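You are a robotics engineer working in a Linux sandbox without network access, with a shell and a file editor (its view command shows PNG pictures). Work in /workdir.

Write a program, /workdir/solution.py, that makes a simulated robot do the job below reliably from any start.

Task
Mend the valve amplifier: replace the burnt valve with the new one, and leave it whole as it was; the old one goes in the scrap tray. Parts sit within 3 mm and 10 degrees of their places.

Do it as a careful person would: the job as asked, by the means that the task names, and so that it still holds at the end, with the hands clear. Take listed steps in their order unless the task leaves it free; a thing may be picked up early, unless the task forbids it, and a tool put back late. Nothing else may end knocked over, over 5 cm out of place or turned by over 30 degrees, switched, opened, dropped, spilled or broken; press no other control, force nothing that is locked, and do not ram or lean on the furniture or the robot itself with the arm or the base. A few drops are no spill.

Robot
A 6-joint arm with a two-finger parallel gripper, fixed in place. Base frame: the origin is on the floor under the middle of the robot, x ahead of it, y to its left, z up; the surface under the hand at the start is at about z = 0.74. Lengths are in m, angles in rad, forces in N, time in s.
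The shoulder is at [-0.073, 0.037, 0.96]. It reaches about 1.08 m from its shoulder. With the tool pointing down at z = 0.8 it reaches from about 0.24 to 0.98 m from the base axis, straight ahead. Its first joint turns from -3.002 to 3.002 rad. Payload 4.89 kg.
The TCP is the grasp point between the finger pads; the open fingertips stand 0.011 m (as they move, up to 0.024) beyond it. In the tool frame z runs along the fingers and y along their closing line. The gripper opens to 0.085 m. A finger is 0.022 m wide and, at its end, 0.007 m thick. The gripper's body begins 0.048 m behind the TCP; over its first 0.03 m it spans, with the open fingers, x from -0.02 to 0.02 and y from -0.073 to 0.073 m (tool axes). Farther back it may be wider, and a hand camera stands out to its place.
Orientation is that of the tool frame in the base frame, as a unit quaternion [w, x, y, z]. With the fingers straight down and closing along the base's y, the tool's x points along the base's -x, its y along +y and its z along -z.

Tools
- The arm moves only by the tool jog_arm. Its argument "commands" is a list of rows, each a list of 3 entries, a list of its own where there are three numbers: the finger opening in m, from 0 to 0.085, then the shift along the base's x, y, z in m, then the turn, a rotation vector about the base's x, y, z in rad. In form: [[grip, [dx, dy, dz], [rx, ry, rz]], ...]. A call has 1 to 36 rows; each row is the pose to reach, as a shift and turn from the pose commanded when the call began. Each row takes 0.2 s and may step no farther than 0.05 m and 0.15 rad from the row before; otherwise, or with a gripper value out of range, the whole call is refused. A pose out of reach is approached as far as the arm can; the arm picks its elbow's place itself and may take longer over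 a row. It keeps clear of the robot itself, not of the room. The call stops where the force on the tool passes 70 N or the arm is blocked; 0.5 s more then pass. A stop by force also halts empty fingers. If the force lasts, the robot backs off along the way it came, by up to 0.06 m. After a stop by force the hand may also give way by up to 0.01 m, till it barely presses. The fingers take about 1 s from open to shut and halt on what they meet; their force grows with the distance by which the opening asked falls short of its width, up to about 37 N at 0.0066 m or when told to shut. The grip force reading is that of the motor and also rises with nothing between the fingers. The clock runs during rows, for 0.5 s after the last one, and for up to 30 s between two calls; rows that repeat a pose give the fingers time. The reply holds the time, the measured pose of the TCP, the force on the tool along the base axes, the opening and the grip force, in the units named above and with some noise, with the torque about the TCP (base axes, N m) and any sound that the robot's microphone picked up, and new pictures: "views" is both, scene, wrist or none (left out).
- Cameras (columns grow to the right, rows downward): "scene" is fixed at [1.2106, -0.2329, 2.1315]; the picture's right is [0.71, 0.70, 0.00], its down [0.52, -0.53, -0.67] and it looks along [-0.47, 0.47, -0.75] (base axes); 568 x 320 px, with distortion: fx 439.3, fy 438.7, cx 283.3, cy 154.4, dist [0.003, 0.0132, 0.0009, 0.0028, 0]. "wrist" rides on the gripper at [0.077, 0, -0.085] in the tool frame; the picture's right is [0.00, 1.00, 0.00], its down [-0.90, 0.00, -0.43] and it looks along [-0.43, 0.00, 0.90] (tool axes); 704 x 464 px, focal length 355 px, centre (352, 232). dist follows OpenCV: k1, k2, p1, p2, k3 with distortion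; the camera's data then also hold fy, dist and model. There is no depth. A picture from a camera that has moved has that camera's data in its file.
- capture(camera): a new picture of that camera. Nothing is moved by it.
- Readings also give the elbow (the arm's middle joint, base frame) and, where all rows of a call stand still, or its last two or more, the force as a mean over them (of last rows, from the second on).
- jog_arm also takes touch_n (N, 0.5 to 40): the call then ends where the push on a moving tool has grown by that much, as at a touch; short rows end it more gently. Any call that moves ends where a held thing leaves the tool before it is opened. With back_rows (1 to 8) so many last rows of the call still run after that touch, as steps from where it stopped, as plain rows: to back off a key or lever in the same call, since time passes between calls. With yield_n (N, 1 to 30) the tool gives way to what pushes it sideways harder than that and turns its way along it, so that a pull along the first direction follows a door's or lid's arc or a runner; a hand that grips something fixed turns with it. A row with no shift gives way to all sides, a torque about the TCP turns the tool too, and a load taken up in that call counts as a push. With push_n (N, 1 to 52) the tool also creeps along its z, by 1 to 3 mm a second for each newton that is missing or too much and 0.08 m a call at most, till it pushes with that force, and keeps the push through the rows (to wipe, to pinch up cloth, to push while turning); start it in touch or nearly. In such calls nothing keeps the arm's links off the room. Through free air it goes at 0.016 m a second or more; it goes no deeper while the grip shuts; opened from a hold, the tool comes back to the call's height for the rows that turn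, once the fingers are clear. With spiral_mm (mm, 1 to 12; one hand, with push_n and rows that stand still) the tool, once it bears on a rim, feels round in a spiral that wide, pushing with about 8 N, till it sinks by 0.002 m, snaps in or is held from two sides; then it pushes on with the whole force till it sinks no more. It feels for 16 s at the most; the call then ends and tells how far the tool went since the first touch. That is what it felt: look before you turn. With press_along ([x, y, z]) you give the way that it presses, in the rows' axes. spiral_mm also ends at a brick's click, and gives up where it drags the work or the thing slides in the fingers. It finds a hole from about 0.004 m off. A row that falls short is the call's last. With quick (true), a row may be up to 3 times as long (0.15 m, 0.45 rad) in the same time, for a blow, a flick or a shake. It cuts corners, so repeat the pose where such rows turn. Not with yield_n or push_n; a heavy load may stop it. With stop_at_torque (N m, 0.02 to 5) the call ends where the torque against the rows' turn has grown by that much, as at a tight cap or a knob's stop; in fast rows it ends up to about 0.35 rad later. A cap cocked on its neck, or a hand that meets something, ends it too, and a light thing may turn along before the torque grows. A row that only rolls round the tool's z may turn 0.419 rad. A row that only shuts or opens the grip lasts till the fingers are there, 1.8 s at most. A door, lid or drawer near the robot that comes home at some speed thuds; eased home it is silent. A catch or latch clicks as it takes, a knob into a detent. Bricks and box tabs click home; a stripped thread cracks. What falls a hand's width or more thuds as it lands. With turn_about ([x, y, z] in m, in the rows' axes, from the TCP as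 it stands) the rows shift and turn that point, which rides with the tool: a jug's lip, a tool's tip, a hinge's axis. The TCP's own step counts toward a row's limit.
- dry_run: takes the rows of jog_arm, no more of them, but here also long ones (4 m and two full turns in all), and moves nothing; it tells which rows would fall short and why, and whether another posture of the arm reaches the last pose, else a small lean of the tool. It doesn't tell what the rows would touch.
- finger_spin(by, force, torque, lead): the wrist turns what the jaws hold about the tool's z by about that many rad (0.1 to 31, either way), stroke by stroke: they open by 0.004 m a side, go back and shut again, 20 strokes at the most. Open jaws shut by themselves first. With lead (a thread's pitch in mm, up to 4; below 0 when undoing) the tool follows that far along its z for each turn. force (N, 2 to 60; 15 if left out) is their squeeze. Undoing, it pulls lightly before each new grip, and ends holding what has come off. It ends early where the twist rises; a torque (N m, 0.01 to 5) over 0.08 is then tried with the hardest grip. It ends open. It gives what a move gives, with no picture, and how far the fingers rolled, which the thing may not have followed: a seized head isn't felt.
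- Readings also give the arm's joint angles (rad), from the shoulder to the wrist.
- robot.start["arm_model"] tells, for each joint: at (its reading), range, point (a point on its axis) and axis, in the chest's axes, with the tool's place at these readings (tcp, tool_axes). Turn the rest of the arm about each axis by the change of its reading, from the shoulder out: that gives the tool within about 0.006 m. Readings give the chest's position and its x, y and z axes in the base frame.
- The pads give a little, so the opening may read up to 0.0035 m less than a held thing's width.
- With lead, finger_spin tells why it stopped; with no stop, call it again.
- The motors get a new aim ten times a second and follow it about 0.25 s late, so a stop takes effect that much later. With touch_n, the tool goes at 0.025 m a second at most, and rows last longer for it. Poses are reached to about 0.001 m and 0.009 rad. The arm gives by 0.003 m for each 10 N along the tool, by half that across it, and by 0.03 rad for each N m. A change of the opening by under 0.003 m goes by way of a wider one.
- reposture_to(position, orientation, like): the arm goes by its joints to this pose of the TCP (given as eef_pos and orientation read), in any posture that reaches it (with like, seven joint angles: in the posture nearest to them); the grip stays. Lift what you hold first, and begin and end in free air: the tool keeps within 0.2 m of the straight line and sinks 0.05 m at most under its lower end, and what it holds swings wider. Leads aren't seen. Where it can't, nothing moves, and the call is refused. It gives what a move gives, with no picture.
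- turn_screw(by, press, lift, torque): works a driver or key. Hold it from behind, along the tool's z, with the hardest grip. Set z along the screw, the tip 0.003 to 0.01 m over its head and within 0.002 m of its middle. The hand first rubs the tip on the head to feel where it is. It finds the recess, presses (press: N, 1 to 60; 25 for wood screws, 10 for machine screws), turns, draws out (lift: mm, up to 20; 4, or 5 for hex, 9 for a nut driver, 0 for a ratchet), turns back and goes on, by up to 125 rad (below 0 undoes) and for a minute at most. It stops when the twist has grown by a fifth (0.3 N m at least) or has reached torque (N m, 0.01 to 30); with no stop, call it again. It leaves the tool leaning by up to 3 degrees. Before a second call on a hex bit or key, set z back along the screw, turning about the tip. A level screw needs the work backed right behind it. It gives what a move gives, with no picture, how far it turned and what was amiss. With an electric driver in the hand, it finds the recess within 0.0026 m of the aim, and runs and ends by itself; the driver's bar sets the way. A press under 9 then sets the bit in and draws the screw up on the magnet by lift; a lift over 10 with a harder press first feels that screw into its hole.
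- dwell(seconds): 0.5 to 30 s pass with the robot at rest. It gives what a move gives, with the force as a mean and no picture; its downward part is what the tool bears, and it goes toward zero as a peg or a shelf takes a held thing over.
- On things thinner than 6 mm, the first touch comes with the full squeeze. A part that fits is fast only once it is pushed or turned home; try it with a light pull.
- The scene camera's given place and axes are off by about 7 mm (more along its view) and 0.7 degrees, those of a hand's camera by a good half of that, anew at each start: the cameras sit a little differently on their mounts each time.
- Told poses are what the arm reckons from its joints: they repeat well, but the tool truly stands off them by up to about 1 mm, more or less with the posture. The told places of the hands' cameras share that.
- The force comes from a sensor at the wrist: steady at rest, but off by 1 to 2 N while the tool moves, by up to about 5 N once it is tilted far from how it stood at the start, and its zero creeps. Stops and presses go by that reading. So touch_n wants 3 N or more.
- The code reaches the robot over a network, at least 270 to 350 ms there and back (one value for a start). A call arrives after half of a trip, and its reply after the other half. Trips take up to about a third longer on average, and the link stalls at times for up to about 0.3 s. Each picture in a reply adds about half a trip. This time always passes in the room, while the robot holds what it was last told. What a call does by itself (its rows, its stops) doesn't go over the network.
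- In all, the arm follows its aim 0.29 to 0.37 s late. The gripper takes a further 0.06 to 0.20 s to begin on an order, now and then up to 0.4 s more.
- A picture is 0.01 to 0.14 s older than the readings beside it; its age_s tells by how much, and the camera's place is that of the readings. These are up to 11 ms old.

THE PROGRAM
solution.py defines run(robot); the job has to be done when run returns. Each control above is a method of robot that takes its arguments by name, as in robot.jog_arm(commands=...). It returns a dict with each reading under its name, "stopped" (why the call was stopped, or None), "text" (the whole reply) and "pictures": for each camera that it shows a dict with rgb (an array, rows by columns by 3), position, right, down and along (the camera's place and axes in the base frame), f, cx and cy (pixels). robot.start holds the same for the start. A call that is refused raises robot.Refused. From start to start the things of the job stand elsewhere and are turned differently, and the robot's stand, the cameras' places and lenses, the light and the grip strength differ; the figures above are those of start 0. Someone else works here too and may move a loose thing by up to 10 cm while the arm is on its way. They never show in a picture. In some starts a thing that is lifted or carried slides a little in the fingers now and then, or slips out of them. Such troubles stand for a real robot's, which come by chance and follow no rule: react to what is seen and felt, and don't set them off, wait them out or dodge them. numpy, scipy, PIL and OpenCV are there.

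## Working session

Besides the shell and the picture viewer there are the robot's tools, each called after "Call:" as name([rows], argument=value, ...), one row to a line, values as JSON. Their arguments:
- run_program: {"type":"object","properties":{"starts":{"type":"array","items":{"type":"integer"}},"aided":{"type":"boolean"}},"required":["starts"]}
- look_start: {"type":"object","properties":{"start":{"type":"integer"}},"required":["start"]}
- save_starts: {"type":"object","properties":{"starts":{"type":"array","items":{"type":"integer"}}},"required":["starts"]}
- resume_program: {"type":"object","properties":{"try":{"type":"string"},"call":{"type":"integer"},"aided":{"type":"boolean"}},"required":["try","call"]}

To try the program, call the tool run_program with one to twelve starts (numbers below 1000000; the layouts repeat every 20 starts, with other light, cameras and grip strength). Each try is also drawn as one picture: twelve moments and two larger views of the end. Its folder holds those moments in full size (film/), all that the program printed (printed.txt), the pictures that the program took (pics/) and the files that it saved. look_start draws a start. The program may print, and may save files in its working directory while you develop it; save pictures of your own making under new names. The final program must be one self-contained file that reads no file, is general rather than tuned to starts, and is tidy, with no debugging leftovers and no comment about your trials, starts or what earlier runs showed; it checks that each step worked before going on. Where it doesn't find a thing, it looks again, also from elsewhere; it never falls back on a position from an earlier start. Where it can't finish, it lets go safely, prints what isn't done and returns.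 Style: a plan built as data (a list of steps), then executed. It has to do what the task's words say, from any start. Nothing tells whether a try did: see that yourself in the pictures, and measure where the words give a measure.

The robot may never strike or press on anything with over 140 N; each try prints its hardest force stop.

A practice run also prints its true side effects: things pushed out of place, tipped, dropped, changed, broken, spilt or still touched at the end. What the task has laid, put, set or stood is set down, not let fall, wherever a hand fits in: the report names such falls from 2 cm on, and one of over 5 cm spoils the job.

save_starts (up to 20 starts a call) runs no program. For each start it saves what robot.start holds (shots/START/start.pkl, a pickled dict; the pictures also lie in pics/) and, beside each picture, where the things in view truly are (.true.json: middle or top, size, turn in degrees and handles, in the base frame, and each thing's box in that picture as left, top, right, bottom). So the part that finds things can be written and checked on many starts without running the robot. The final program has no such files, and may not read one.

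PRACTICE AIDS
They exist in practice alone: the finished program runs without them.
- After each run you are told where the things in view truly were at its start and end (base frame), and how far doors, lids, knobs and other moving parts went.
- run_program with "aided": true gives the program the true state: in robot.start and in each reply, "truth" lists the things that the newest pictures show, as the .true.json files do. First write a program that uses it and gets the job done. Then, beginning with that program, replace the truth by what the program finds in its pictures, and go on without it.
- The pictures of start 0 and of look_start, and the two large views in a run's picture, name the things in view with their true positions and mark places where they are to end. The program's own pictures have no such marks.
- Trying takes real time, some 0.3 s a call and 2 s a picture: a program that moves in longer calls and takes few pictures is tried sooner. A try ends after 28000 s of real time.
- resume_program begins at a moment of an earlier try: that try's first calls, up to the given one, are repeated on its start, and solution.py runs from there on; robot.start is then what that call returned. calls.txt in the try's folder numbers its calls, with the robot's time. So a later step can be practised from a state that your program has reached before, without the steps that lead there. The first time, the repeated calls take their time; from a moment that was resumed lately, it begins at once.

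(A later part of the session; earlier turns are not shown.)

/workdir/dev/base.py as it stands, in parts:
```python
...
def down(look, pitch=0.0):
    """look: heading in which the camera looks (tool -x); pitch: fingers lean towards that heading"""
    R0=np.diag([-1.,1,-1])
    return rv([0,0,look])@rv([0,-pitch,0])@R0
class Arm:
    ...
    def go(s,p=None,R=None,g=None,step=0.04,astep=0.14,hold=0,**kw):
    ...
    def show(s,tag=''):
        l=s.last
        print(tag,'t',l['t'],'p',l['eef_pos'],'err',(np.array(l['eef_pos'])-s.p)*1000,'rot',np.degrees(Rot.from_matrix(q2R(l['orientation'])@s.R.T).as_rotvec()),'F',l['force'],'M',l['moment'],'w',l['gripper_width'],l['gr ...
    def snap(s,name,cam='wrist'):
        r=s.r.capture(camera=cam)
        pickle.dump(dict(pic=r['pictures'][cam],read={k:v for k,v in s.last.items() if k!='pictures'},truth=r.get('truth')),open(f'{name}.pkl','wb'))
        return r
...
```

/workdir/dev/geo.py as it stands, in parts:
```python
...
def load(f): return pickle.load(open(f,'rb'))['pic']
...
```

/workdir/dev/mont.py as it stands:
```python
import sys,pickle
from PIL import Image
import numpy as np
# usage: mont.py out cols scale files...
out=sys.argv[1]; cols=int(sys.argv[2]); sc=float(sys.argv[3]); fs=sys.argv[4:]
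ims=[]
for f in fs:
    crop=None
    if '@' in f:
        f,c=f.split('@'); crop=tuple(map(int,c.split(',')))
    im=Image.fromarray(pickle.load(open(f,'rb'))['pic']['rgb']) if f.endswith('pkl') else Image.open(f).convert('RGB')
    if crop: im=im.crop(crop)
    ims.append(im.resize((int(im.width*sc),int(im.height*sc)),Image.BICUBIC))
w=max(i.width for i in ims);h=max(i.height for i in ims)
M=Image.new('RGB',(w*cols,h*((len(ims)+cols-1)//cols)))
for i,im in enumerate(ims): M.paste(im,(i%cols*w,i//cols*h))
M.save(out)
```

View /tmp/a.png

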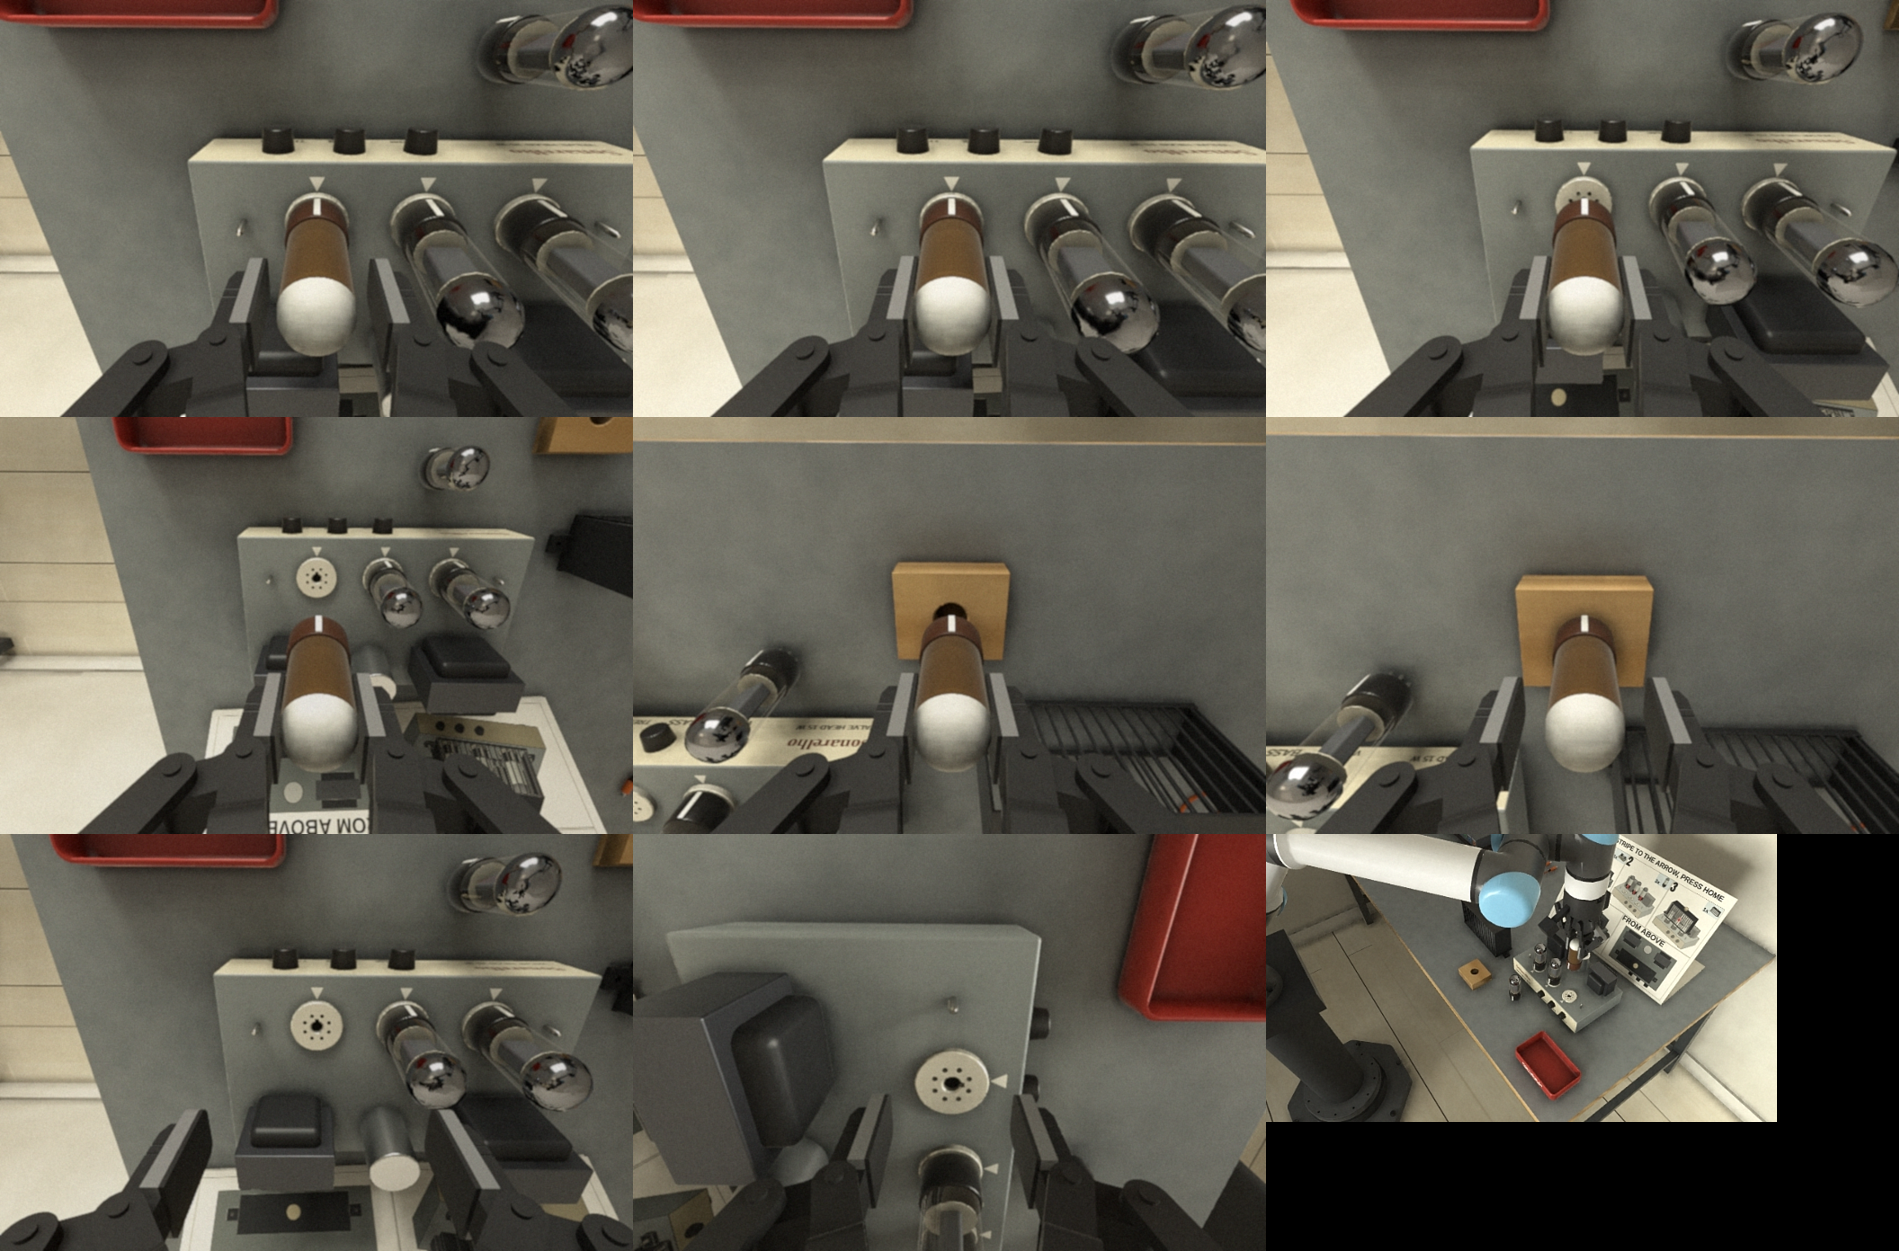

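```bash
cd /workdir; cat > dev/aided1.py <<'E'
H=np.pi/2
def wrap(a): return (a+np.pi)%(2*np.pi)-np.pi
def run(robot):
    a=Arm(robot)
    def T(name=None):
        t=a.snap(f'p{a.n:02d}_{name}')['truth'] if name else robot.start['truth']
        a.n+=1
        v=[x for x in t if x['name']=='valve']
        o=dict(new=v[2],cage=[x for x in t if x['name']=='valve cage'][0],old=[x for x in t if x['name']=='burnt valve'][0],tray=[x for x in t if x['name']=='scrap'][0])
        print('  T',name,' | '.join(f"{k} {x.get('centre',x.get('top'))} {x['yaw']} {x.get('tilt')}" for k,x in o.items()))
        return o
    t=T()
    c=np.array(t['cage']['centre']); c[2]=0
    D=down(H)
    a.go(c+[0,-0.08,1.15],down(H,-0.2)); T('s0')
    a.go(c+[-0.3,-0.05,1.12],down(H,-0.3)); T('s1')
    a.go(c+[-0.05,-0.03,1.03],down(0.3,0)); T('c0')
    a.go(c+[0.05,-0.03,1.03],down(np.pi-0.3,0)); T('c1')
    a.go(c+[0,-0.07,0.98],down(H,0.15)); t=T('c2')
    n=np.array(t['new']['centre']); n[2]=0
    for k,h in enumerate((H+2.0,H,H-2.0)):
        a.go(n+[0,0,0.96],down(h)); T(f'n{k}')
    a.go(c+[0,0,0.97],D,g=0.05); T('k0')
    a.go(c+[0,0,0.915],D); T('k1')
    a.go(g=0.0); a.show('grip'); T('k2')
    a.go(c+[0,0,1.015],D,step=0.01,hold=2); a.show('lift'); T('k3')
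    pk=c+[-0.45,-0.06,0]
    a.go(c+[-0.27,0,1.015],D,step=0.03); a.show('over')
    a.go(pk+[0,0,0.98],D,step=0.03); a.show('over')
    a.go(pk+[0,0,0.87],D,step=0.03); a.show('over'); T('k4')
    a.go(pk+[0,0,0.85],D,step=0.002,touch_n=4); a.show('down')
    a.go(g=0.05); T('k5')
    a.go(pk+[0,0,0.96],D); T('k6')
    b=c+[0.058,0,0]
    a.go(b+[0,0,0.96],D,g=0.044); T('b0')
    G=down(H,0.6)
    gp=b+[0,0,0.850]-G[:,2]*0.012
    a.go(gp+[0,0,0.08],G); 
    a.go(gp,G,step=0.015); a.show('at old'); T('b1')
    a.go(g=0.0); a.show('grip'); T('b2')
    a.go(gp+[0,0,0.02],G,step=0.003); a.show('pull'); 
    a.go(gp+[0,0,0.07],G,step=0.015); a.show('pull'); t=T('b3')
    tr=np.array(t['tray']['top']); y=np.radians(t['tray']['yaw'])
    # camera looks along h; the valve's foot points along h
    h=min((y,y+np.pi),key=lambda h:abs(wrap(h-0.9))); h=0.9+wrap(h-0.9)
    print('tray heading',h)
    return
E
cat > /tmp/a.py <<'E'
exec(open('dev/base.py').read())
G=down(np.pi/2,0.6); print(G, G@[0.077,0,-0.085])
E
python3 /tmp/a.py
```

```text
[[-0.     -1.      0.    ]
 [-0.8253  0.      0.5646]
 [-0.5646  0.     -0.8253]] [-0.     -0.1115  0.0267]
```

Call:
save_starts(starts=[21,24,35,22,41])

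```text
shots/21: start.pkl, pics/000_scene.true.json, pics/000_wrist.true.json
shots/24: start.pkl, pics/000_scene.true.json, pics/000_wrist.true.json
shots/35: start.pkl, pics/000_scene.true.json, pics/000_wrist.true.json
shots/22: start.pkl, pics/000_scene.true.json, pics/000_wrist.true.json
shots/41: start.pkl, pics/000_scene.true.json, pics/000_wrist.true.json
```

```bash
cd /workdir; python3 - <<'E'
import json,pickle
for s in (1,21,41,4,24,15,35,2,22):
    t=json.load(open(f'shots/{s}/pics/000_scene.true.json'))
    d=pickle.load(open(f'shots/{s}/start.pkl','rb'))
    print(s,t['things'][2],d['eef_pos'],d['pictures']['scene']['position'],d['pictures']['scene']['rgb'].shape,d['pictures']['wrist']['f'])
E
python3 dev/mont.py /tmp/a.png 3 3 shots/17/pics/000_scene.png@340,0,540,200 shots/2/pics/000_scene.png@20,0,220,200 shots/11/pics/000_scene.png@70,70,270,270 shots/9/pics/000_scene.png@0,0,200,200 shots/14/pics/000_scene.png@330,30,530,230 shots/15/pics/000_scene.png@160,0,360,200
```

```text
1 {'name': 'valve', 'centre': [0.379, 0.292, 0.755], 'size': [0.032, 0.032, 0.092], 'yaw': 49.0, 'tilt': 92, 'foot_top_z': [0.735, 0.776], 'box': [229, 245, 267, 268]} [0.1023, 0.4519, 1.044] [0.3797 0.1107 1.7529] (320, 568, 3) 355.1
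21 {'name': 'valve', 'centre': [0.379, 0.292, 0.755], 'size': [0.032, 0.032, 0.092], 'yaw': 49.0, 'tilt': 92, 'foot_top_z': [0.735, 0.776], 'box': [288, 246, 337, 263]} [0.3713, 0.317, 1.1184] [0.0321 0.0736 1.5259] (320, 568, 3) 355.1
41 {'name': 'valve', 'centre': [0.379, 0.292, 0.755], 'size': [0.032, 0.032, 0.092], 'yaw': 49.0, 'tilt': 92, 'foot_top_z': [0.735, 0.776], 'box': [226, 150, 243, 179]} [0.3838, 0.2668, 1.1244] [0.6327 0.0484 2.0369] (320, 568, 3) 355.1
4 {'name': 'valve', 'centre': [0.442, 0.53, 0.755], 'size': [0.032, 0.032, 0.092], 'yaw': -70.0, 'tilt': 92, 'foot_top_z': [0.735, 0.776], 'box': [238, 184, 276, 208]} [0.2336, 0.4363, 1.0506] [0.9505 0.2297 1.5319] (320, 568, 3) 355.1
24 {'name': 'valve', 'centre': [0.442, 0.53, 0.755], 'size': [0.032, 0.032, 0.092], 'yaw': -70.0, 'tilt': 92, 'foot_top_z': [0.735, 0.776], 'box': [260, 178, 272, 185]} [0.3482, 0.4722, 1.0535] [ 2.5986 -0.9556  1.6898] (320, 568, 3) 355.1
15 {'name': 'valve', 'centre': [0.373, 0.591, 0.756], 'size': [0.032, 0.032, 0.092], 'yaw': 154.0, 'tilt': 92, 'foot_top_z': [0.732, 0.78], 'box': [258, 85, 283, 102]} [0.44, 0.4342, 1.1] [0.6977 0.2148 1.7194] (320, 568, 3) 355.1
35 {'name': 'valve', 'centre': [0.373, 0.591, 0.756], 'size': [0.032, 0.032, 0.092], 'yaw': 154.0, 'tilt': 92, 'foot_top_z': [0.732, 0.78]} [0.3684, 0.4327, 1.0794] [0.94   0.1583 1.5955] (320, 568, 3) 355.1
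2 {'name': 'valve', 'centre': [0.434, 0.533, 0.786], 'size': [0.032, 0.032, 0.092], 'yaw': 28.0, 'tilt': 0, 'foot_top_z': [0.74, 0.832], 'box': [270, 156, 284, 186]} [0.4195, 0.2957, 1.1084] [0.9057 0.215  1.5767] (320, 568, 3) 355.1
22 {'name': 'valve', 'centre': [0.434, 0.533, 0.786], 'size': [0.032, 0.032, 0.092], 'yaw': 28.0, 'tilt': 0, 'foot_top_z': [0.74, 0.832], 'box': [261, 156, 272, 183]} [0.2333, 0.3745, 1.0479] [1.2876 0.1178 1.6406] (320, 568, 3) 355.1
```

View /tmp/a.png

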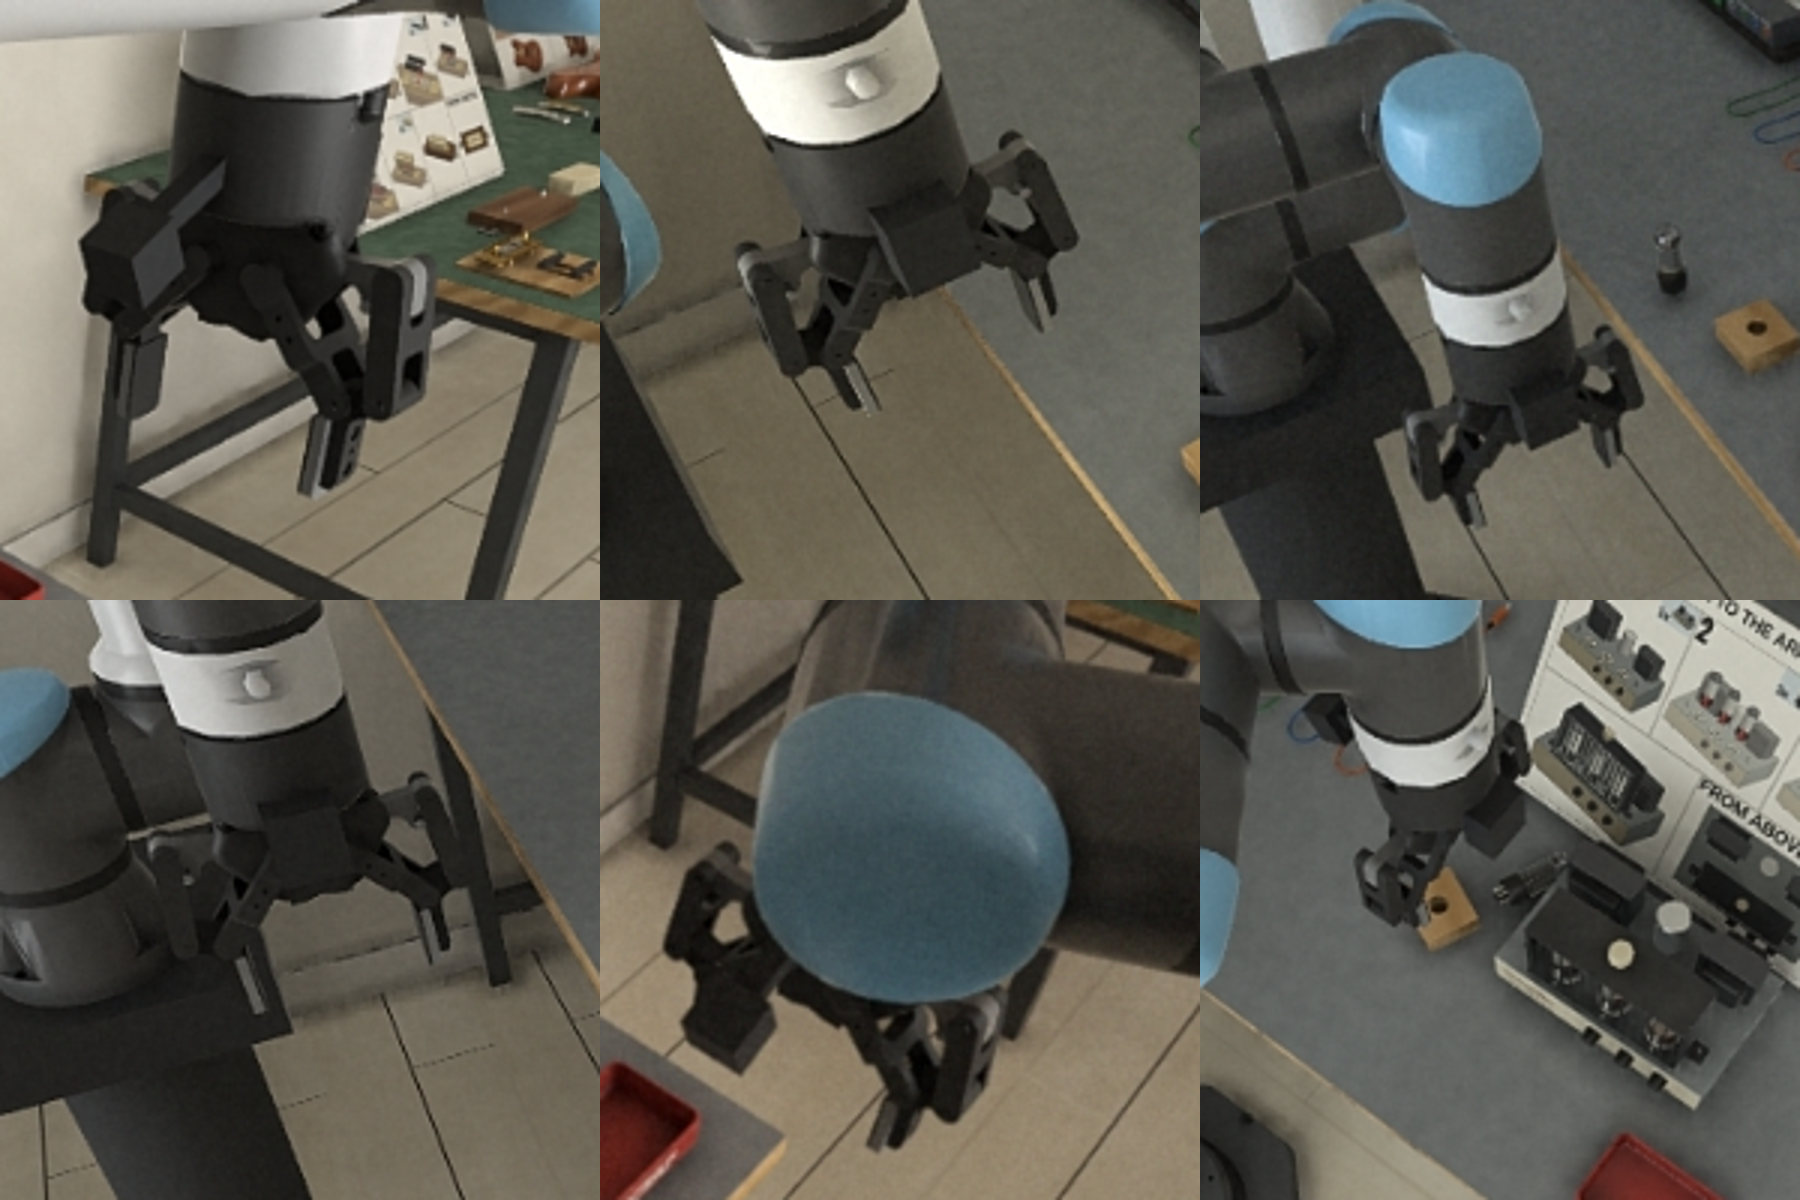

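```bash
cd /workdir; python3 - <<'E'
s=open('dev/aided1.py').read()
s=s[:s.index("    # camera looks along h")]
s+='''    h=min((y,y+np.pi),key=lambda h:abs(wrap(h-2.6))); 
    h=0.5+wrap(h-0.5)
    if abs(np.sin(y))>0.5: h=min((y,y+np.pi),key=lambda h:abs(wrap(h+1.57))); h=wrap(h)
    print('tray heading',h)
    hd=np.array([np.cos(h),np.sin(h),0])
    L=down(h,0.6-H)
    lp=tr+[0,0,0.0155]+hd*0.018-L[:,2]*0.012
    a.go(gp+[0,0,0.12],G,step=0.02)
    a.go([lp[0],lp[1],0.97],down((H+h)/2,0),step=0.03); a.show('carry')
    a.go([lp[0],lp[1],0.9],L,step=0.03); a.show('carry'); t=T('t0')
    tr=np.array(t['tray']['top']);lp=tr+[0,0,0.0155]+hd*0.018-L[:,2]*0.012
    a.go(lp+[0,0,0.05],L,step=0.02); a.go(lp+[0,0,0.01],L,step=0.02); a.show('carry'); T('t1')
    a.go(lp-[0,0,0.005],L,step=0.002,touch_n=4); a.show('lay')
    a.go(g=0.044); T('t2')
    a.go(lp+[0,0,0.15],L); t=T('t3')
    if t['new']['tilt']>10: 
        a.go([lp[0],lp[1],0.98],down((H+h)/2,0),step=0.03)
    else:
        n=np.array(t['new']['centre']); n[2]=0
        h2=0.9+wrap(H+np.radians(t['new']['yaw'])-0.9); 
        h3=np.clip(h2,-1.9,3.6)
        a.go([lp[0],lp[1],0.98],down((h3+h)/2,0),step=0.03)
        a.go(n+[0,0,0.95],down(h3),g=0.085); t=T('m0')
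        for k in range(2):
            n=np.array(t['new']['centre']); n[2]=0
            a.go(n+[0,0,0.885],down(h3),g=0.05); t=T('m1')
        n=np.array(t['new']['centre']); n[2]=0
        h2=h2+wrap(H+np.radians(t['new']['yaw'])-h2)
        a.go(n+[0,0,0.885],down(h3),g=0.05)
        a.go(n+[0,0,0.819],down(h3),step=0.015); T('m2')
        a.go(g=0.0); a.show('grip'); t=T('m3')
        a.go(n+[0,0,0.98],step=0.02); a.show('lift'); T('m4')
        a.go((n+b)/2+[0,0,0.98],down((H+h3)/2),step=0.02)
        I=down(H+h3-h2)
        a.go(b+[0,0,0.98],I,step=0.02); a.show('carry');  T('m5')
        a.go(b+[0,0,0.89],I,step=0.02); a.show('carry'); t=T('m6')
        d=b-t['new']['centre']; d[2]=0
        if np.linalg.norm(d)<0.01:
            a.go(b+d+[0,0,0.885],I,step=0.02)
            a.go(b+d+[0,0,0.860],I,step=0.002,touch_n=5); a.show('touch'); T('m7')
            a.go(hold=10,push_n=20); a.show('push'); print(a.last['text']); T('m8')
            a.go(g=0.044); a.show('open'); T('m9')
        a.go(b+[0,0,0.96],I); T('m10')
    a.go(pk+[0,0,0.98],D,g=0.05); t=T('r0')
    for k in range(2):
        pk=np.array(t['cage']['centre']); pk[2]=0
        K=down(H+np.radians(t['cage']['yaw']))
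        a.go(pk+[0,0,0.91],K); t=T('r1')
    a.go(pk+[0,0,0.859],K,step=0.02)
    a.go(g=0.0); a.show('grip'); T('r2')
    a.go(pk+[0,0,1.015],K,step=0.02); a.show('lift')
    a.go(c+[0,0,1.015],D,step=0.03); a.show('carry'); t=T('r3')
    d=c-t['cage']['centre']; d[2]=0
    if np.linalg.norm(d)>0.01: return
    K=down(H-np.radians(t['cage']['yaw']))
    a.go(c+d+[0,0,0.945],K,step=0.01); T('r4')
    a.go(c+d+[0,0,0.905],K,step=0.002,touch_n=5); a.show('down'); T('r5')
    a.go(g=0.05); T('r6')
    a.go(c+[0,0,1.0],D); T('r7')
'''
open('dev/aided1.py','w').write(s)
E
cat dev/base.py dev/aided1.py > solution.py; cat >> solution.py <<'E'
_run=run
def run(robot):
    try: _run(robot)
    finally: print(' '*3000)
E
```

```text
(no output)
```

Call:
run_program(starts=[0,2,3,4], aided=true)

```text
start 0: the program ran to its end; ended at 165 s after 103 calls; force stops 0; side effects: none; picture: runs/006_start0/film.png
truly, at the start (base frame, m): valve middle [0.472, 0.57, 0.832], turned 0.0 degrees; valve middle [0.53, 0.57, 0.832], turned 0.0 degrees; valve middle [0.479, 0.462, 0.786], turned 72.0 degrees; valve cage middle [0.53, 0.57, 0.854], turned 0.0 degrees; burnt valve middle [0.588, 0.57, 0.832], turned 0.0 degrees; scrap top [0.68, 0.43, 0.744], turned 0.0 degrees; blue power lead middle [0.04, 0.722, 0.742]; orange power lead middle [0.11, 0.752, 0.742]; green power plug middle [-0.013, 0.78, 0.745], turned 0.0 degrees
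truly, at the end (base frame, m): valve middle [0.472, 0.57, 0.832], turned 0.0 degrees; valve middle [0.53, 0.57, 0.832], turned 0.0 degrees; valve middle [0.588, 0.57, 0.832], turned 0.0 degrees; valve cage middle [0.53, 0.57, 0.854], turned 0.0 degrees; burnt valve middle [0.679, 0.409, 0.759], turned 96.0 degrees; scrap top [0.68, 0.43, 0.744], turned 0.0 degrees; amplifier chassis middle [0.53, 0.603, 0.799], turned 0.0 degrees; leaflet middle [0.474, 0.811, 0.873], turned -2.0 degrees; scrap tray middle [0.68, 0.43, 0.756], turned 0.0 degrees; valve stand middle [0.36, 0.44, 0.752], turned 0.0 degrees

start 2: the program ran to its end; ended at 152 s after 95 calls; force stops 0; side effects: none; picture: runs/006_start2/film.png
truly, at the start (base frame, m): valve middle [0.422, 0.62, 0.832], turned 0.0 degrees; valve middle [0.48, 0.62, 0.832], turned 0.0 degrees; valve middle [0.434, 0.533, 0.786], turned 28.0 degrees; valve cage middle [0.48, 0.62, 0.854], turned 0.0 degrees; burnt valve middle [0.538, 0.62, 0.832], turned 0.0 degrees; scrap top [0.63, 0.48, 0.744], turned 0.0 degrees; valve stand middle [0.31, 0.49, 0.752], turned 0.0 degrees
truly, at the end (base frame, m): valve middle [0.422, 0.62, 0.832], turned 0.0 degrees; valve middle [0.48, 0.62, 0.832], turned 0.0 degrees; valve middle [0.538, 0.62, 0.832], turned 6.0 degrees; valve cage middle [0.029, 0.557, 0.798], turned 0.0 degrees; burnt valve middle [0.63, 0.472, 0.759], turned 90.0 degrees; scrap top [0.63, 0.48, 0.744], turned 0.0 degrees; amplifier chassis middle [0.48, 0.653, 0.799], turned 0.0 degrees; leaflet middle [0.455, 0.898, 0.873], turned 3.0 degrees; scrap tray middle [0.63, 0.48, 0.756], turned 0.0 degrees; valve stand middle [0.31, 0.49, 0.752], turned 0.0 degrees

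start 3: the program ran to its end; ended at 172 s after 103 calls; force stops 0; side effects: none; picture: runs/006_start3/film.png
truly, at the start (base frame, m): valve middle [0.522, 0.57, 0.832], turned 0.0 degrees; valve middle [0.58, 0.57, 0.832], turned 0.0 degrees; valve middle [0.536, 0.48, 0.786], turned 177.0 degrees; valve cage middle [0.58, 0.57, 0.854], turned 0.0 degrees; burnt valve middle [0.638, 0.57, 0.832], turned 0.0 degrees; scrap top [0.73, 0.43, 0.744], turned 0.0 degrees; valve stand middle [0.41, 0.44, 0.752], turned 0.0 degrees; amplifier chassis middle [0.58, 0.603, 0.799], turned 0.0 degrees
truly, at the end (base frame, m): valve middle [0.522, 0.57, 0.832], turned 0.0 degrees; valve middle [0.58, 0.57, 0.832], turned 0.0 degrees; valve middle [0.638, 0.57, 0.832], turned 0.0 degrees; valve cage middle [0.58, 0.57, 0.854], turned 0.0 degrees; burnt valve middle [0.727, 0.452, 0.759], turned 83.0 degrees; scrap top [0.73, 0.43, 0.744], turned 0.0 degrees; amplifier chassis middle [0.58, 0.603, 0.799], turned 0.0 degrees; leaflet middle [0.585, 0.836, 0.873], turned 9.0 degrees; scrap tray middle [0.73, 0.43, 0.756], turned 0.0 degrees; valve stand middle [0.41, 0.44, 0.752], turned 0.0 degrees

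start 4: the program ran to its end; ended at 127 s after 76 calls; force stops 0; side effects: none; picture: runs/006_start4/film.png
truly, at the start (base frame, m): valve middle [0.422, 0.62, 0.832], turned 0.0 degrees; valve middle [0.48, 0.62, 0.832], turned 0.0 degrees; valve middle [0.442, 0.53, 0.755], turned -70.0 degrees; valve cage middle [0.48, 0.62, 0.854], turned 0.0 degrees; burnt valve middle [0.538, 0.62, 0.832], turned 0.0 degrees; scrap top [0.63, 0.48, 0.744], turned 0.0 degrees; valve stand middle [0.384, 0.474, 0.752], turned -8.0 degrees; amplifier chassis middle [0.48, 0.654, 0.799], turned 0.0 degrees
truly, at the end (base frame, m): valve middle [0.422, 0.62, 0.832], turned 0.0 degrees; valve middle [0.48, 0.62, 0.832], turned 0.0 degrees; valve middle [0.442, 0.53, 0.755], turned -70.0 degrees; valve cage middle [0.48, 0.62, 0.854], turned 0.0 degrees; burnt valve middle [0.631, 0.478, 0.76], turned 90.0 degrees; scrap top [0.63, 0.48, 0.744], turned 0.0 degrees; amplifier chassis middle [0.48, 0.654, 0.799], turned 0.0 degrees; valve stand middle [0.384, 0.474, 0.752], turned -8.0 degrees; scrap tray middle [0.63, 0.48, 0.756], turned 0.0 degrees; leaflet middle [0.485, 0.914, 0.873], turned 3.0 degrees
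```

```bash
cd /workdir; cat > dev/pr.py <<'E'
import sys,re
last={}
for l in open(sys.argv[1]):
    l=l.rstrip()
    if l.startswith('  T'):
        p=l.split(None,2); ch=[]
        for x in p[2].split(' | '):
            k=x.split()[0]
            if last.get(k)!=x: ch.append(x)
            last[k]=x
        if ch: print('  T',p[1],' | '.join(ch))
    elif l and not l.startswith('STOP') and not re.match('(joint|elbow|chest|orient|moment|eef|force|t:|gr.*:)',l):
        l=re.sub(r" rot \[[^\]]*\]| M \[[^\]]*\]| F \[[^\]]*\]|: \"the force on.*got\"",'',l); print(l[:200])
E
python3 dev/pr.py runs/006_start2/printed.txt; python3 dev/pr.py runs/006_start0/printed.txt | tail -42
```

```text
  T None new [0.434, 0.533, 0.786] 28.0 0 | cage [0.48, 0.62, 0.854] 0.0 0 | old [0.538, 0.62, 0.832] 0.0 0 | tray [0.63, 0.48, 0.744] 0.0 None
lift t 44.7 p [0.4795, 0.6203, 1.0149] err [-0.5  0.3 -0.1] w 0.0216 26.4 {'mean force': [-0.39, -0.13, -2.91], 'heard': 'pop'}
  T k3 cage [0.479, 0.62, 0.953] 0.0 0
over t 48.2 p [0.2101, 0.6202, 1.0153] err [0.1 0.2 0.3] w 0.0216 26.9 {}
over t 50.6 p [0.0297, 0.5606, 0.9799] err [-0.3  0.6 -0.1] w 0.0216 26.5 {}
over t 52.4 p [0.0301, 0.5604, 0.8695] err [ 0.1  0.4 -0.5] w 0.0216 26.8 {}
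  T k4 cage [0.03, 0.56, 0.808] 0.0 0
down t 55.4 p [0.0298, 0.5604, 0.8599] err [0. 0. 0.] w 0.0216 26.6 {'stopped in row 9'}
  T k5 cage [0.03, 0.56, 0.798] 0.0 0
at old t 68.1 p [0.5379, 0.6131, 0.8605] err [-0.1    -0.1243  0.596 ] w 0.0436 0.0 {}
pull t 73.7 p [0.5383, 0.6134, 0.8798] err [ 0.3     0.1757 -0.104 ] w 0.0288 26.6 {'heard': 'pop'}
pull t 75.5 p [0.538, 0.6131, 0.9295] err [ 0.     -0.1243 -0.404 ] w 0.0288 27.2 {}
  T b3 old [0.538, 0.62, 0.902] 0.0 0
tray heading 3.141592653589793
carry t 80.0 p [0.6021, 0.4801, 0.9697] err [ 0.004  0.1   -0.3  ] w 0.0288 26.5 {}
carry t 82.8 p [0.6014, 0.4796, 0.9001] err [-0.696 -0.4    0.1  ] w 0.0288 26.9 {}
  T t0 old [0.63, 0.48, 0.894] 90.0 90
carry t 86.9 p [0.6019, 0.48, 0.7764] err [-0.196   0.      0.1243] w 0.0288 27.0 {}
  T t1 old [0.63, 0.48, 0.77] 90.0 90
lay t 89.5 p [0.6019, 0.48, 0.7699] err [0. 0. 0.] w 0.0288 26.3 {'stopped in row 6'}
  T t2 old [0.63, 0.472, 0.759] 90.0 92
  T m3 new [0.434, 0.534, 0.786] 28.0 0
lift t 111.6 p [0.4343, 0.5328, 0.9798] err [ 0.3 -0.2 -0.2] w 0.0288 26.7 {}
  T m4 new [0.434, 0.534, 0.947] 28.0 0
carry t 115.7 p [0.5381, 0.6203, 0.9799] err [ 0.1  0.3 -0.1] w 0.0288 26.9 {}
  T m5 new [0.538, 0.621, 0.947] 0.0 0
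carry t 118.2 p [0.5384, 0.6202, 0.8902] err [0.4 0.2 0.2] w 0.0288 27.1 {}
  T m6 new [0.538, 0.621, 0.857] 6.0 0
touch t 123.3 p [0.5385, 0.619, 0.8654] err [0. 0. 0.] w 0.0288 26.6 {'heard': 'snap', 'stopped in row 13'}
  T m7 new [0.538, 0.62, 0.832] 6.0 0
push t 127.0 p [0.5386, 0.619, 0.8653] err [0. 0. 0.] w 0.0288 26.8 {'mean force': [-3.42, -3.32, 17.5]}
mean force: [-3.42, -3.32, 17.5]
open t 129.9 p [0.5385, 0.619, 0.8653] err [-0.1  0.   0. ] w 0.0444 0.0 {'mean force': [-0.29, -0.05, 0.32]}
lift t 147.2 p [0.0299, 0.5595, 0.9625] err [0. 0. 0.] w 0.0 21.2 {'stopped in row 8': 'the held thing left the tool; the commanded pose is now the measured one'}
carry t 151.4 p [0.4795, 0.6194, 1.0138] err [-0.5 -0.6 -1.2] w 0.0 21.1 {}
  T r3 cage [0.029, 0.557, 0.798] 0.0 0
  T None new [0.479, 0.462, 0.786] 72.0 0 | cage [0.53, 0.57, 0.854] 0.0 0 | old [0.588, 0.57, 0.832] 0.0 0 | tray [0.68, 0.43, 0.744] 0.0 None
lift t 44.7 p [0.5298, 0.5702, 1.0147] err [-0.2  0.2 -0.3] w 0.0216 36.4 {'mean force': [0.24, -0.59, -3.04], 'heard': 'pop'}
  T k3 cage [0.53, 0.57, 0.953] 0.0 0
over t 48.1 p [0.2596, 0.5698, 1.0149] err [-0.4 -0.2 -0.1] w 0.0216 36.7 {}
over t 50.5 p [0.0798, 0.5097, 0.98] err [-0.2 -0.3  0. ] w 0.0216 36.4 {}
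over t 52.2 p [0.0792, 0.5098, 0.8698] err [-0.8 -0.2 -0.2] w 0.0216 37.0 {}
  T k4 cage [0.079, 0.51, 0.808] 0.0 0
down t 55.3 p [0.0793, 0.5099, 0.8603] err [0. 0. 0.] w 0.0216 36.8 {'stopped in row 8'}
  T k5 cage [0.079, 0.51, 0.798] 0.0 0
at old t 68.3 p [0.5885, 0.5632, 0.8599] err [ 0.5    -0.0243 -0.004 ] w 0.0437 0.1 {}
pull t 73.3 p [0.5885, 0.5636, 0.8797] err [ 0.5     0.3757 -0.204 ] w 0.0289 36.8 {'heard': 'pop'}
pull t 75.1 p [0.5881, 0.5635, 0.9293] err [ 0.1     0.2757 -0.604 ] w 0.0289 36.3 {}
  T b3 old [0.588, 0.57, 0.901] 0.0 0
tray heading 3.141592653589793
carry t 79.6 p [0.6523, 0.4299, 0.9701] err [ 0.204 -0.1    0.1  ] w 0.0289 36.6 {}
carry t 83.2 p [0.6527, 0.4302, 0.8994] err [ 0.604  0.2   -0.6  ] w 0.0289 36.7 {}
  T t0 old [0.681, 0.43, 0.893] 90.0 90
carry t 88.0 p [0.6527, 0.4301, 0.776] err [ 0.604   0.1    -0.2757] w 0.0289 36.7 {}
  T t1 old [0.681, 0.43, 0.769] 90.0 90
lay t 90.7 p [0.6528, 0.4301, 0.7701] err [0. 0. 0.] w 0.0289 37.0 {'stopped in row 6'}
  T t2 old [0.68, 0.422, 0.759] 90.0 92
  T t3 old [0.679, 0.409, 0.759] 96.0 92
lift t 112.6 p [0.4781, 0.4617, 0.9799] err [-0.9 -0.3 -0.1] w 0.0289 36.7 {}
  T m4 new [0.478, 0.462, 0.947] 72.0 0
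carry t 117.0 p [0.5872, 0.5698, 0.9793] err [-0.8 -0.2 -0.7] w 0.0289 37.2 {}
  T m5 new [0.588, 0.57, 0.947] 0.0 1
carry t 119.5 p [0.5879, 0.5698, 0.8901] err [-0.1 -0.2  0.1] w 0.0289 37.3 {}
  T m6 new [0.588, 0.57, 0.857] 0.0 0
touch t 124.7 p [0.5882, 0.5695, 0.8647] err [0. 0. 0.] w 0.0289 36.9 {'heard': 'snap', 'stopped in row 13'}
  T m7 new [0.588, 0.57, 0.832] 0.0 0
push t 128.4 p [0.5883, 0.5695, 0.8647] err [0. 0. 0.] w 0.0289 36.5 {'mean force': [-2.9, -3.3, 17.41]}
mean force: [-2.9, -3.3, 17.41]
open t 130.7 p [0.589, 0.5704, 0.8637] err [ 0.7  0.9 -1. ] w 0.0445 0.0 {'mean force': [0.44, -0.52, -0.01]}
lift t 148.7 p [0.0786, 0.5103, 1.0046] err [ -0.4   0.3 -10.4] w 0.0216 36.3 {}
carry t 152.8 p [0.5296, 0.5703, 1.0047] err [ -0.4   0.3 -10.3] w 0.0216 36.3 {}
  T r3 cage [0.53, 0.568, 0.943] 0.0 0
  T r4 cage [0.53, 0.57, 0.873] 0.0 0
down t 159.7 p [0.5301, 0.5717, 0.9161] err [0. 0. 0.] w 0.0216 36.5 {'heard': 'snap', 'stopped in row 12'}
  T r5 cage [0.53, 0.57, 0.854] 0.0 0
```

```bash
cd /workdir; python3 - <<'E'
import pickle,glob
for f in sorted(glob.glob('runs/006_start0/p*.pkl'))[-14:]:
    d=pickle.load(open(f,'rb'))['read']; print(f[-12:],d['eef_pos'],d['force'],d['gripper_width'],d['stopped'],d['joint angles'])
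d=pickle.load(open(glob.glob('runs/006_start0/p*r2.pkl')[0],'rb'))['read']; print(d['text'])
E
python3 dev/pr.py runs/006_start3/printed.txt | cut -c1-150 | tail -32; R=runs/006_start4;  python3 dev/mont.py /tmp/a.png 3 0.9 $R/p0[0-7]*.pkl $R/*b2.pkl $R/*t0.pkl $R/*t2.pkl $R/*t3.pkl
```

```text
0/p31_m6.pkl [0.5879, 0.5698, 0.8901] [0.0, -0.3, -0.4] 0.0289 None [0.649, 0.771, 0.0, 1.143, 1.913, 1.569, -0.918]
0/p32_m7.pkl [0.5882, 0.5695, 0.8647] [0.3, -1.1, -0.4] 0.0289 stopped in row 13: the force on the tool changed by as much as was asked; the commanded pose now lies on the row's line, as far along as the tool got [0.649, 0.796, 0.0, 1.168, 1.96, 1.569, -0.92]
0/p33_m8.pkl [0.5883, 0.5695, 0.8647] [-3.0, -3.4, 18.7] 0.0289 None [0.649, 0.798, 0.0, 1.166, 1.96, 1.569, -0.922]
0/p34_m9.pkl [0.589, 0.5704, 0.8637] [0.6, -0.4, -0.1] 0.0445 None [0.649, 0.799, 0.0, 1.166, 1.962, 1.569, -0.92]
/p35_m10.pkl [0.5869, 0.5698, 0.9493] [0.4, -0.7, -0.5] 0.0445 None [0.653, 0.726, 0.0, 1.068, 1.796, 1.578, -0.916]
0/p36_r0.pkl [0.0789, 0.5097, 0.9695] [0.8, -1.1, -0.1] 0.0504 None [1.272, 0.094, 0.0, 1.929, 2.023, 1.581, -0.297]
0/p37_r1.pkl [0.0787, 0.5102, 0.9] [0.2, -0.5, 0.5] 0.0504 None [1.272, 0.19, 0.0, 2.025, 2.211, 1.578, -0.297]
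0/p38_r1.pkl [0.0788, 0.5101, 0.9] [0.4, -0.3, 0.2] 0.0504 None [1.272, 0.188, 0.0, 2.025, 2.213, 1.578, -0.297]
0/p39_r2.pkl [0.0791, 0.5118, 0.86] [3.6, -3.6, 27.4] 0.0216 None [1.271, 0.26, 0.0, 2.07, 2.335, 1.574, -0.3]
0/p40_r3.pkl [0.5296, 0.5703, 1.0047] [0.5, -0.7, -2.9] 0.0216 None [0.702, 0.599, 0.0, 1.14, 1.74, 1.574, -0.869]
0/p41_r4.pkl [0.5301, 0.572, 0.9348] [0.6, -0.4, -2.8] 0.0216 None [0.702, 0.644, 0.0, 1.246, 1.894, 1.574, -0.867]
0/p42_r5.pkl [0.5301, 0.5717, 0.9161] [2.8, -1.7, -3.7] 0.0216 stopped in row 12: the force on the tool changed by as much as was asked; the commanded pose now lies on the row's line, as far along as the tool got [0.702, 0.66, 0.0, 1.271, 1.932, 1.573, -0.869]
0/p43_r6.pkl [0.5294, 0.5724, 0.9172] [0.4, -0.4, -0.2] 0.0497 None [0.703, 0.66, 0.0, 1.267, 1.929, 1.574, -0.867]
0/p44_r7.pkl [0.529, 0.5708, 1.0013] [0.2, -0.4, -0.5] 0.0497 None [0.702, 0.6, 0.0, 1.145, 1.747, 1.574, -0.869]
t: 145.6
eef_pos: [0.0791, 0.5118, 0.86]
orientation: [0.003, -0.707, 0.707, 0.001]
force: [3.6, -3.6, 27.4]
mean force: [-0.13, -3.87, 25.81]
moment: [-0.04, 0.29, 0.01]
gripper_width: 0.0216
grasp_force: 36.4
joint angles: [1.271, 0.26, 0.0, 2.07, 2.335, 1.574, -0.3]
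elbow: [0.086, 0.1059, 1.3709]
joints allow a turn about the tool's z of: [3.316, -2.618]
chest position: [-0.0002, -0.0004, 0.9598]
chest axes: [[1.0, 0.0, 0.0], [0.0, 1.0, 0.0005], [0.0, -0.0005, 1.0]]
  T k5 cage [0.129, 0.509, 0.798] 0.0 0
at old t 68.0 p [0.6386, 0.5632, 0.8599] err [ 0.6    -0.0243 -0.004 ] w 0.0439 0.0 {}
pull t 73.0 p [0.6383, 0.563, 0.8798] err [ 0.3    -0.2243 -0.104 ] w 0.0288 22.4 {'heard': 'pop'}
pull t 74.8 p [0.638, 0.5631, 0.9297] err [ 0.     -0.1243 -0.204 ] w 0.0288 21.9 {}
  T b3 old [0.637, 0.57, 0.902] 0.0 0
tray heading 3.141592653589793
carry t 79.2 p [0.7024, 0.4295, 0.9705] err [ 0.304 -0.5    0.5  ] w 0.0288 21.9 {}
carry t 82.0 p [0.7021, 0.4297, 0.9005] err [ 0.004 -0.3    0.5  ] w 0.0288 21.5 {}
  T t0 old [0.729, 0.431, 0.894] 90.0 90
carry t 86.1 p [0.7025, 0.43, 0.7764] err [0.404  0.     0.1243] w 0.0288 22.6 {}
  T t1 old [0.729, 0.431, 0.77] 90.0 90
lay t 88.7 p [0.7024, 0.4299, 0.7703] err [0. 0. 0.] w 0.0288 22.0 {'stopped in row 6'}
  T t2 old [0.728, 0.438, 0.759] 90.0 92
  T t3 old [0.727, 0.452, 0.759] 83.0 92
  T m3 new [0.535, 0.48, 0.786] 177.0 1
lift t 115.1 p [0.5354, 0.4795, 0.9802] err [-0.6 -0.5  0.2] w 0.0292 21.6 {}
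  T m4 new [0.535, 0.48, 0.947] 177.0 1
carry t 122.4 p [0.638, 0.57, 0.9799] err [ 0.   0.  -0.1] w 0.0292 21.8 {}
  T m5 new [0.637, 0.571, 0.947] 0.0 1
carry t 124.9 p [0.638, 0.5693, 0.89] err [ 0.  -0.7  0. ] w 0.0292 21.9 {}
  T m6 new [0.637, 0.571, 0.857] 0.0 1
touch t 130.0 p [0.6389, 0.5687, 0.8654] err [0. 0. 0.] w 0.0288 21.6 {'heard': 'snap', 'stopped in row 13'}
  T m7 new [0.638, 0.57, 0.832] 0.0 0
push t 133.8 p [0.6389, 0.5687, 0.8653] err [0. 0. 0.] w 0.0288 21.6 {'mean force': [-4.26, -2.46, 17.3]}
mean force: [-4.26, -2.46, 17.3]
open t 136.7 p [0.6389, 0.5687, 0.8653] err [0. 0. 0.] w 0.0437 0.1 {'mean force': [-0.36, 0.2, -0.43]}
lift t 155.8 p [0.129, 0.5087, 1.0032] err [  0.   -0.3 -11.8] w 0.0216 20.6 {}
carry t 159.9 p [0.58, 0.5699, 1.0034] err [  0.   -0.1 -11.6] w 0.0216 20.5 {}
  T r3 cage [0.579, 0.569, 0.941] 0.0 0
  T r4 cage [0.58, 0.57, 0.871] 0.0 0
down t 166.6 p [0.5812, 0.5705, 0.9164] err [0. 0. 0.] w 0.0216 21.0 {'heard': 'snap', 'stopped in row 11'}
  T r5 cage [0.58, 0.57, 0.854] 0.0 0
```

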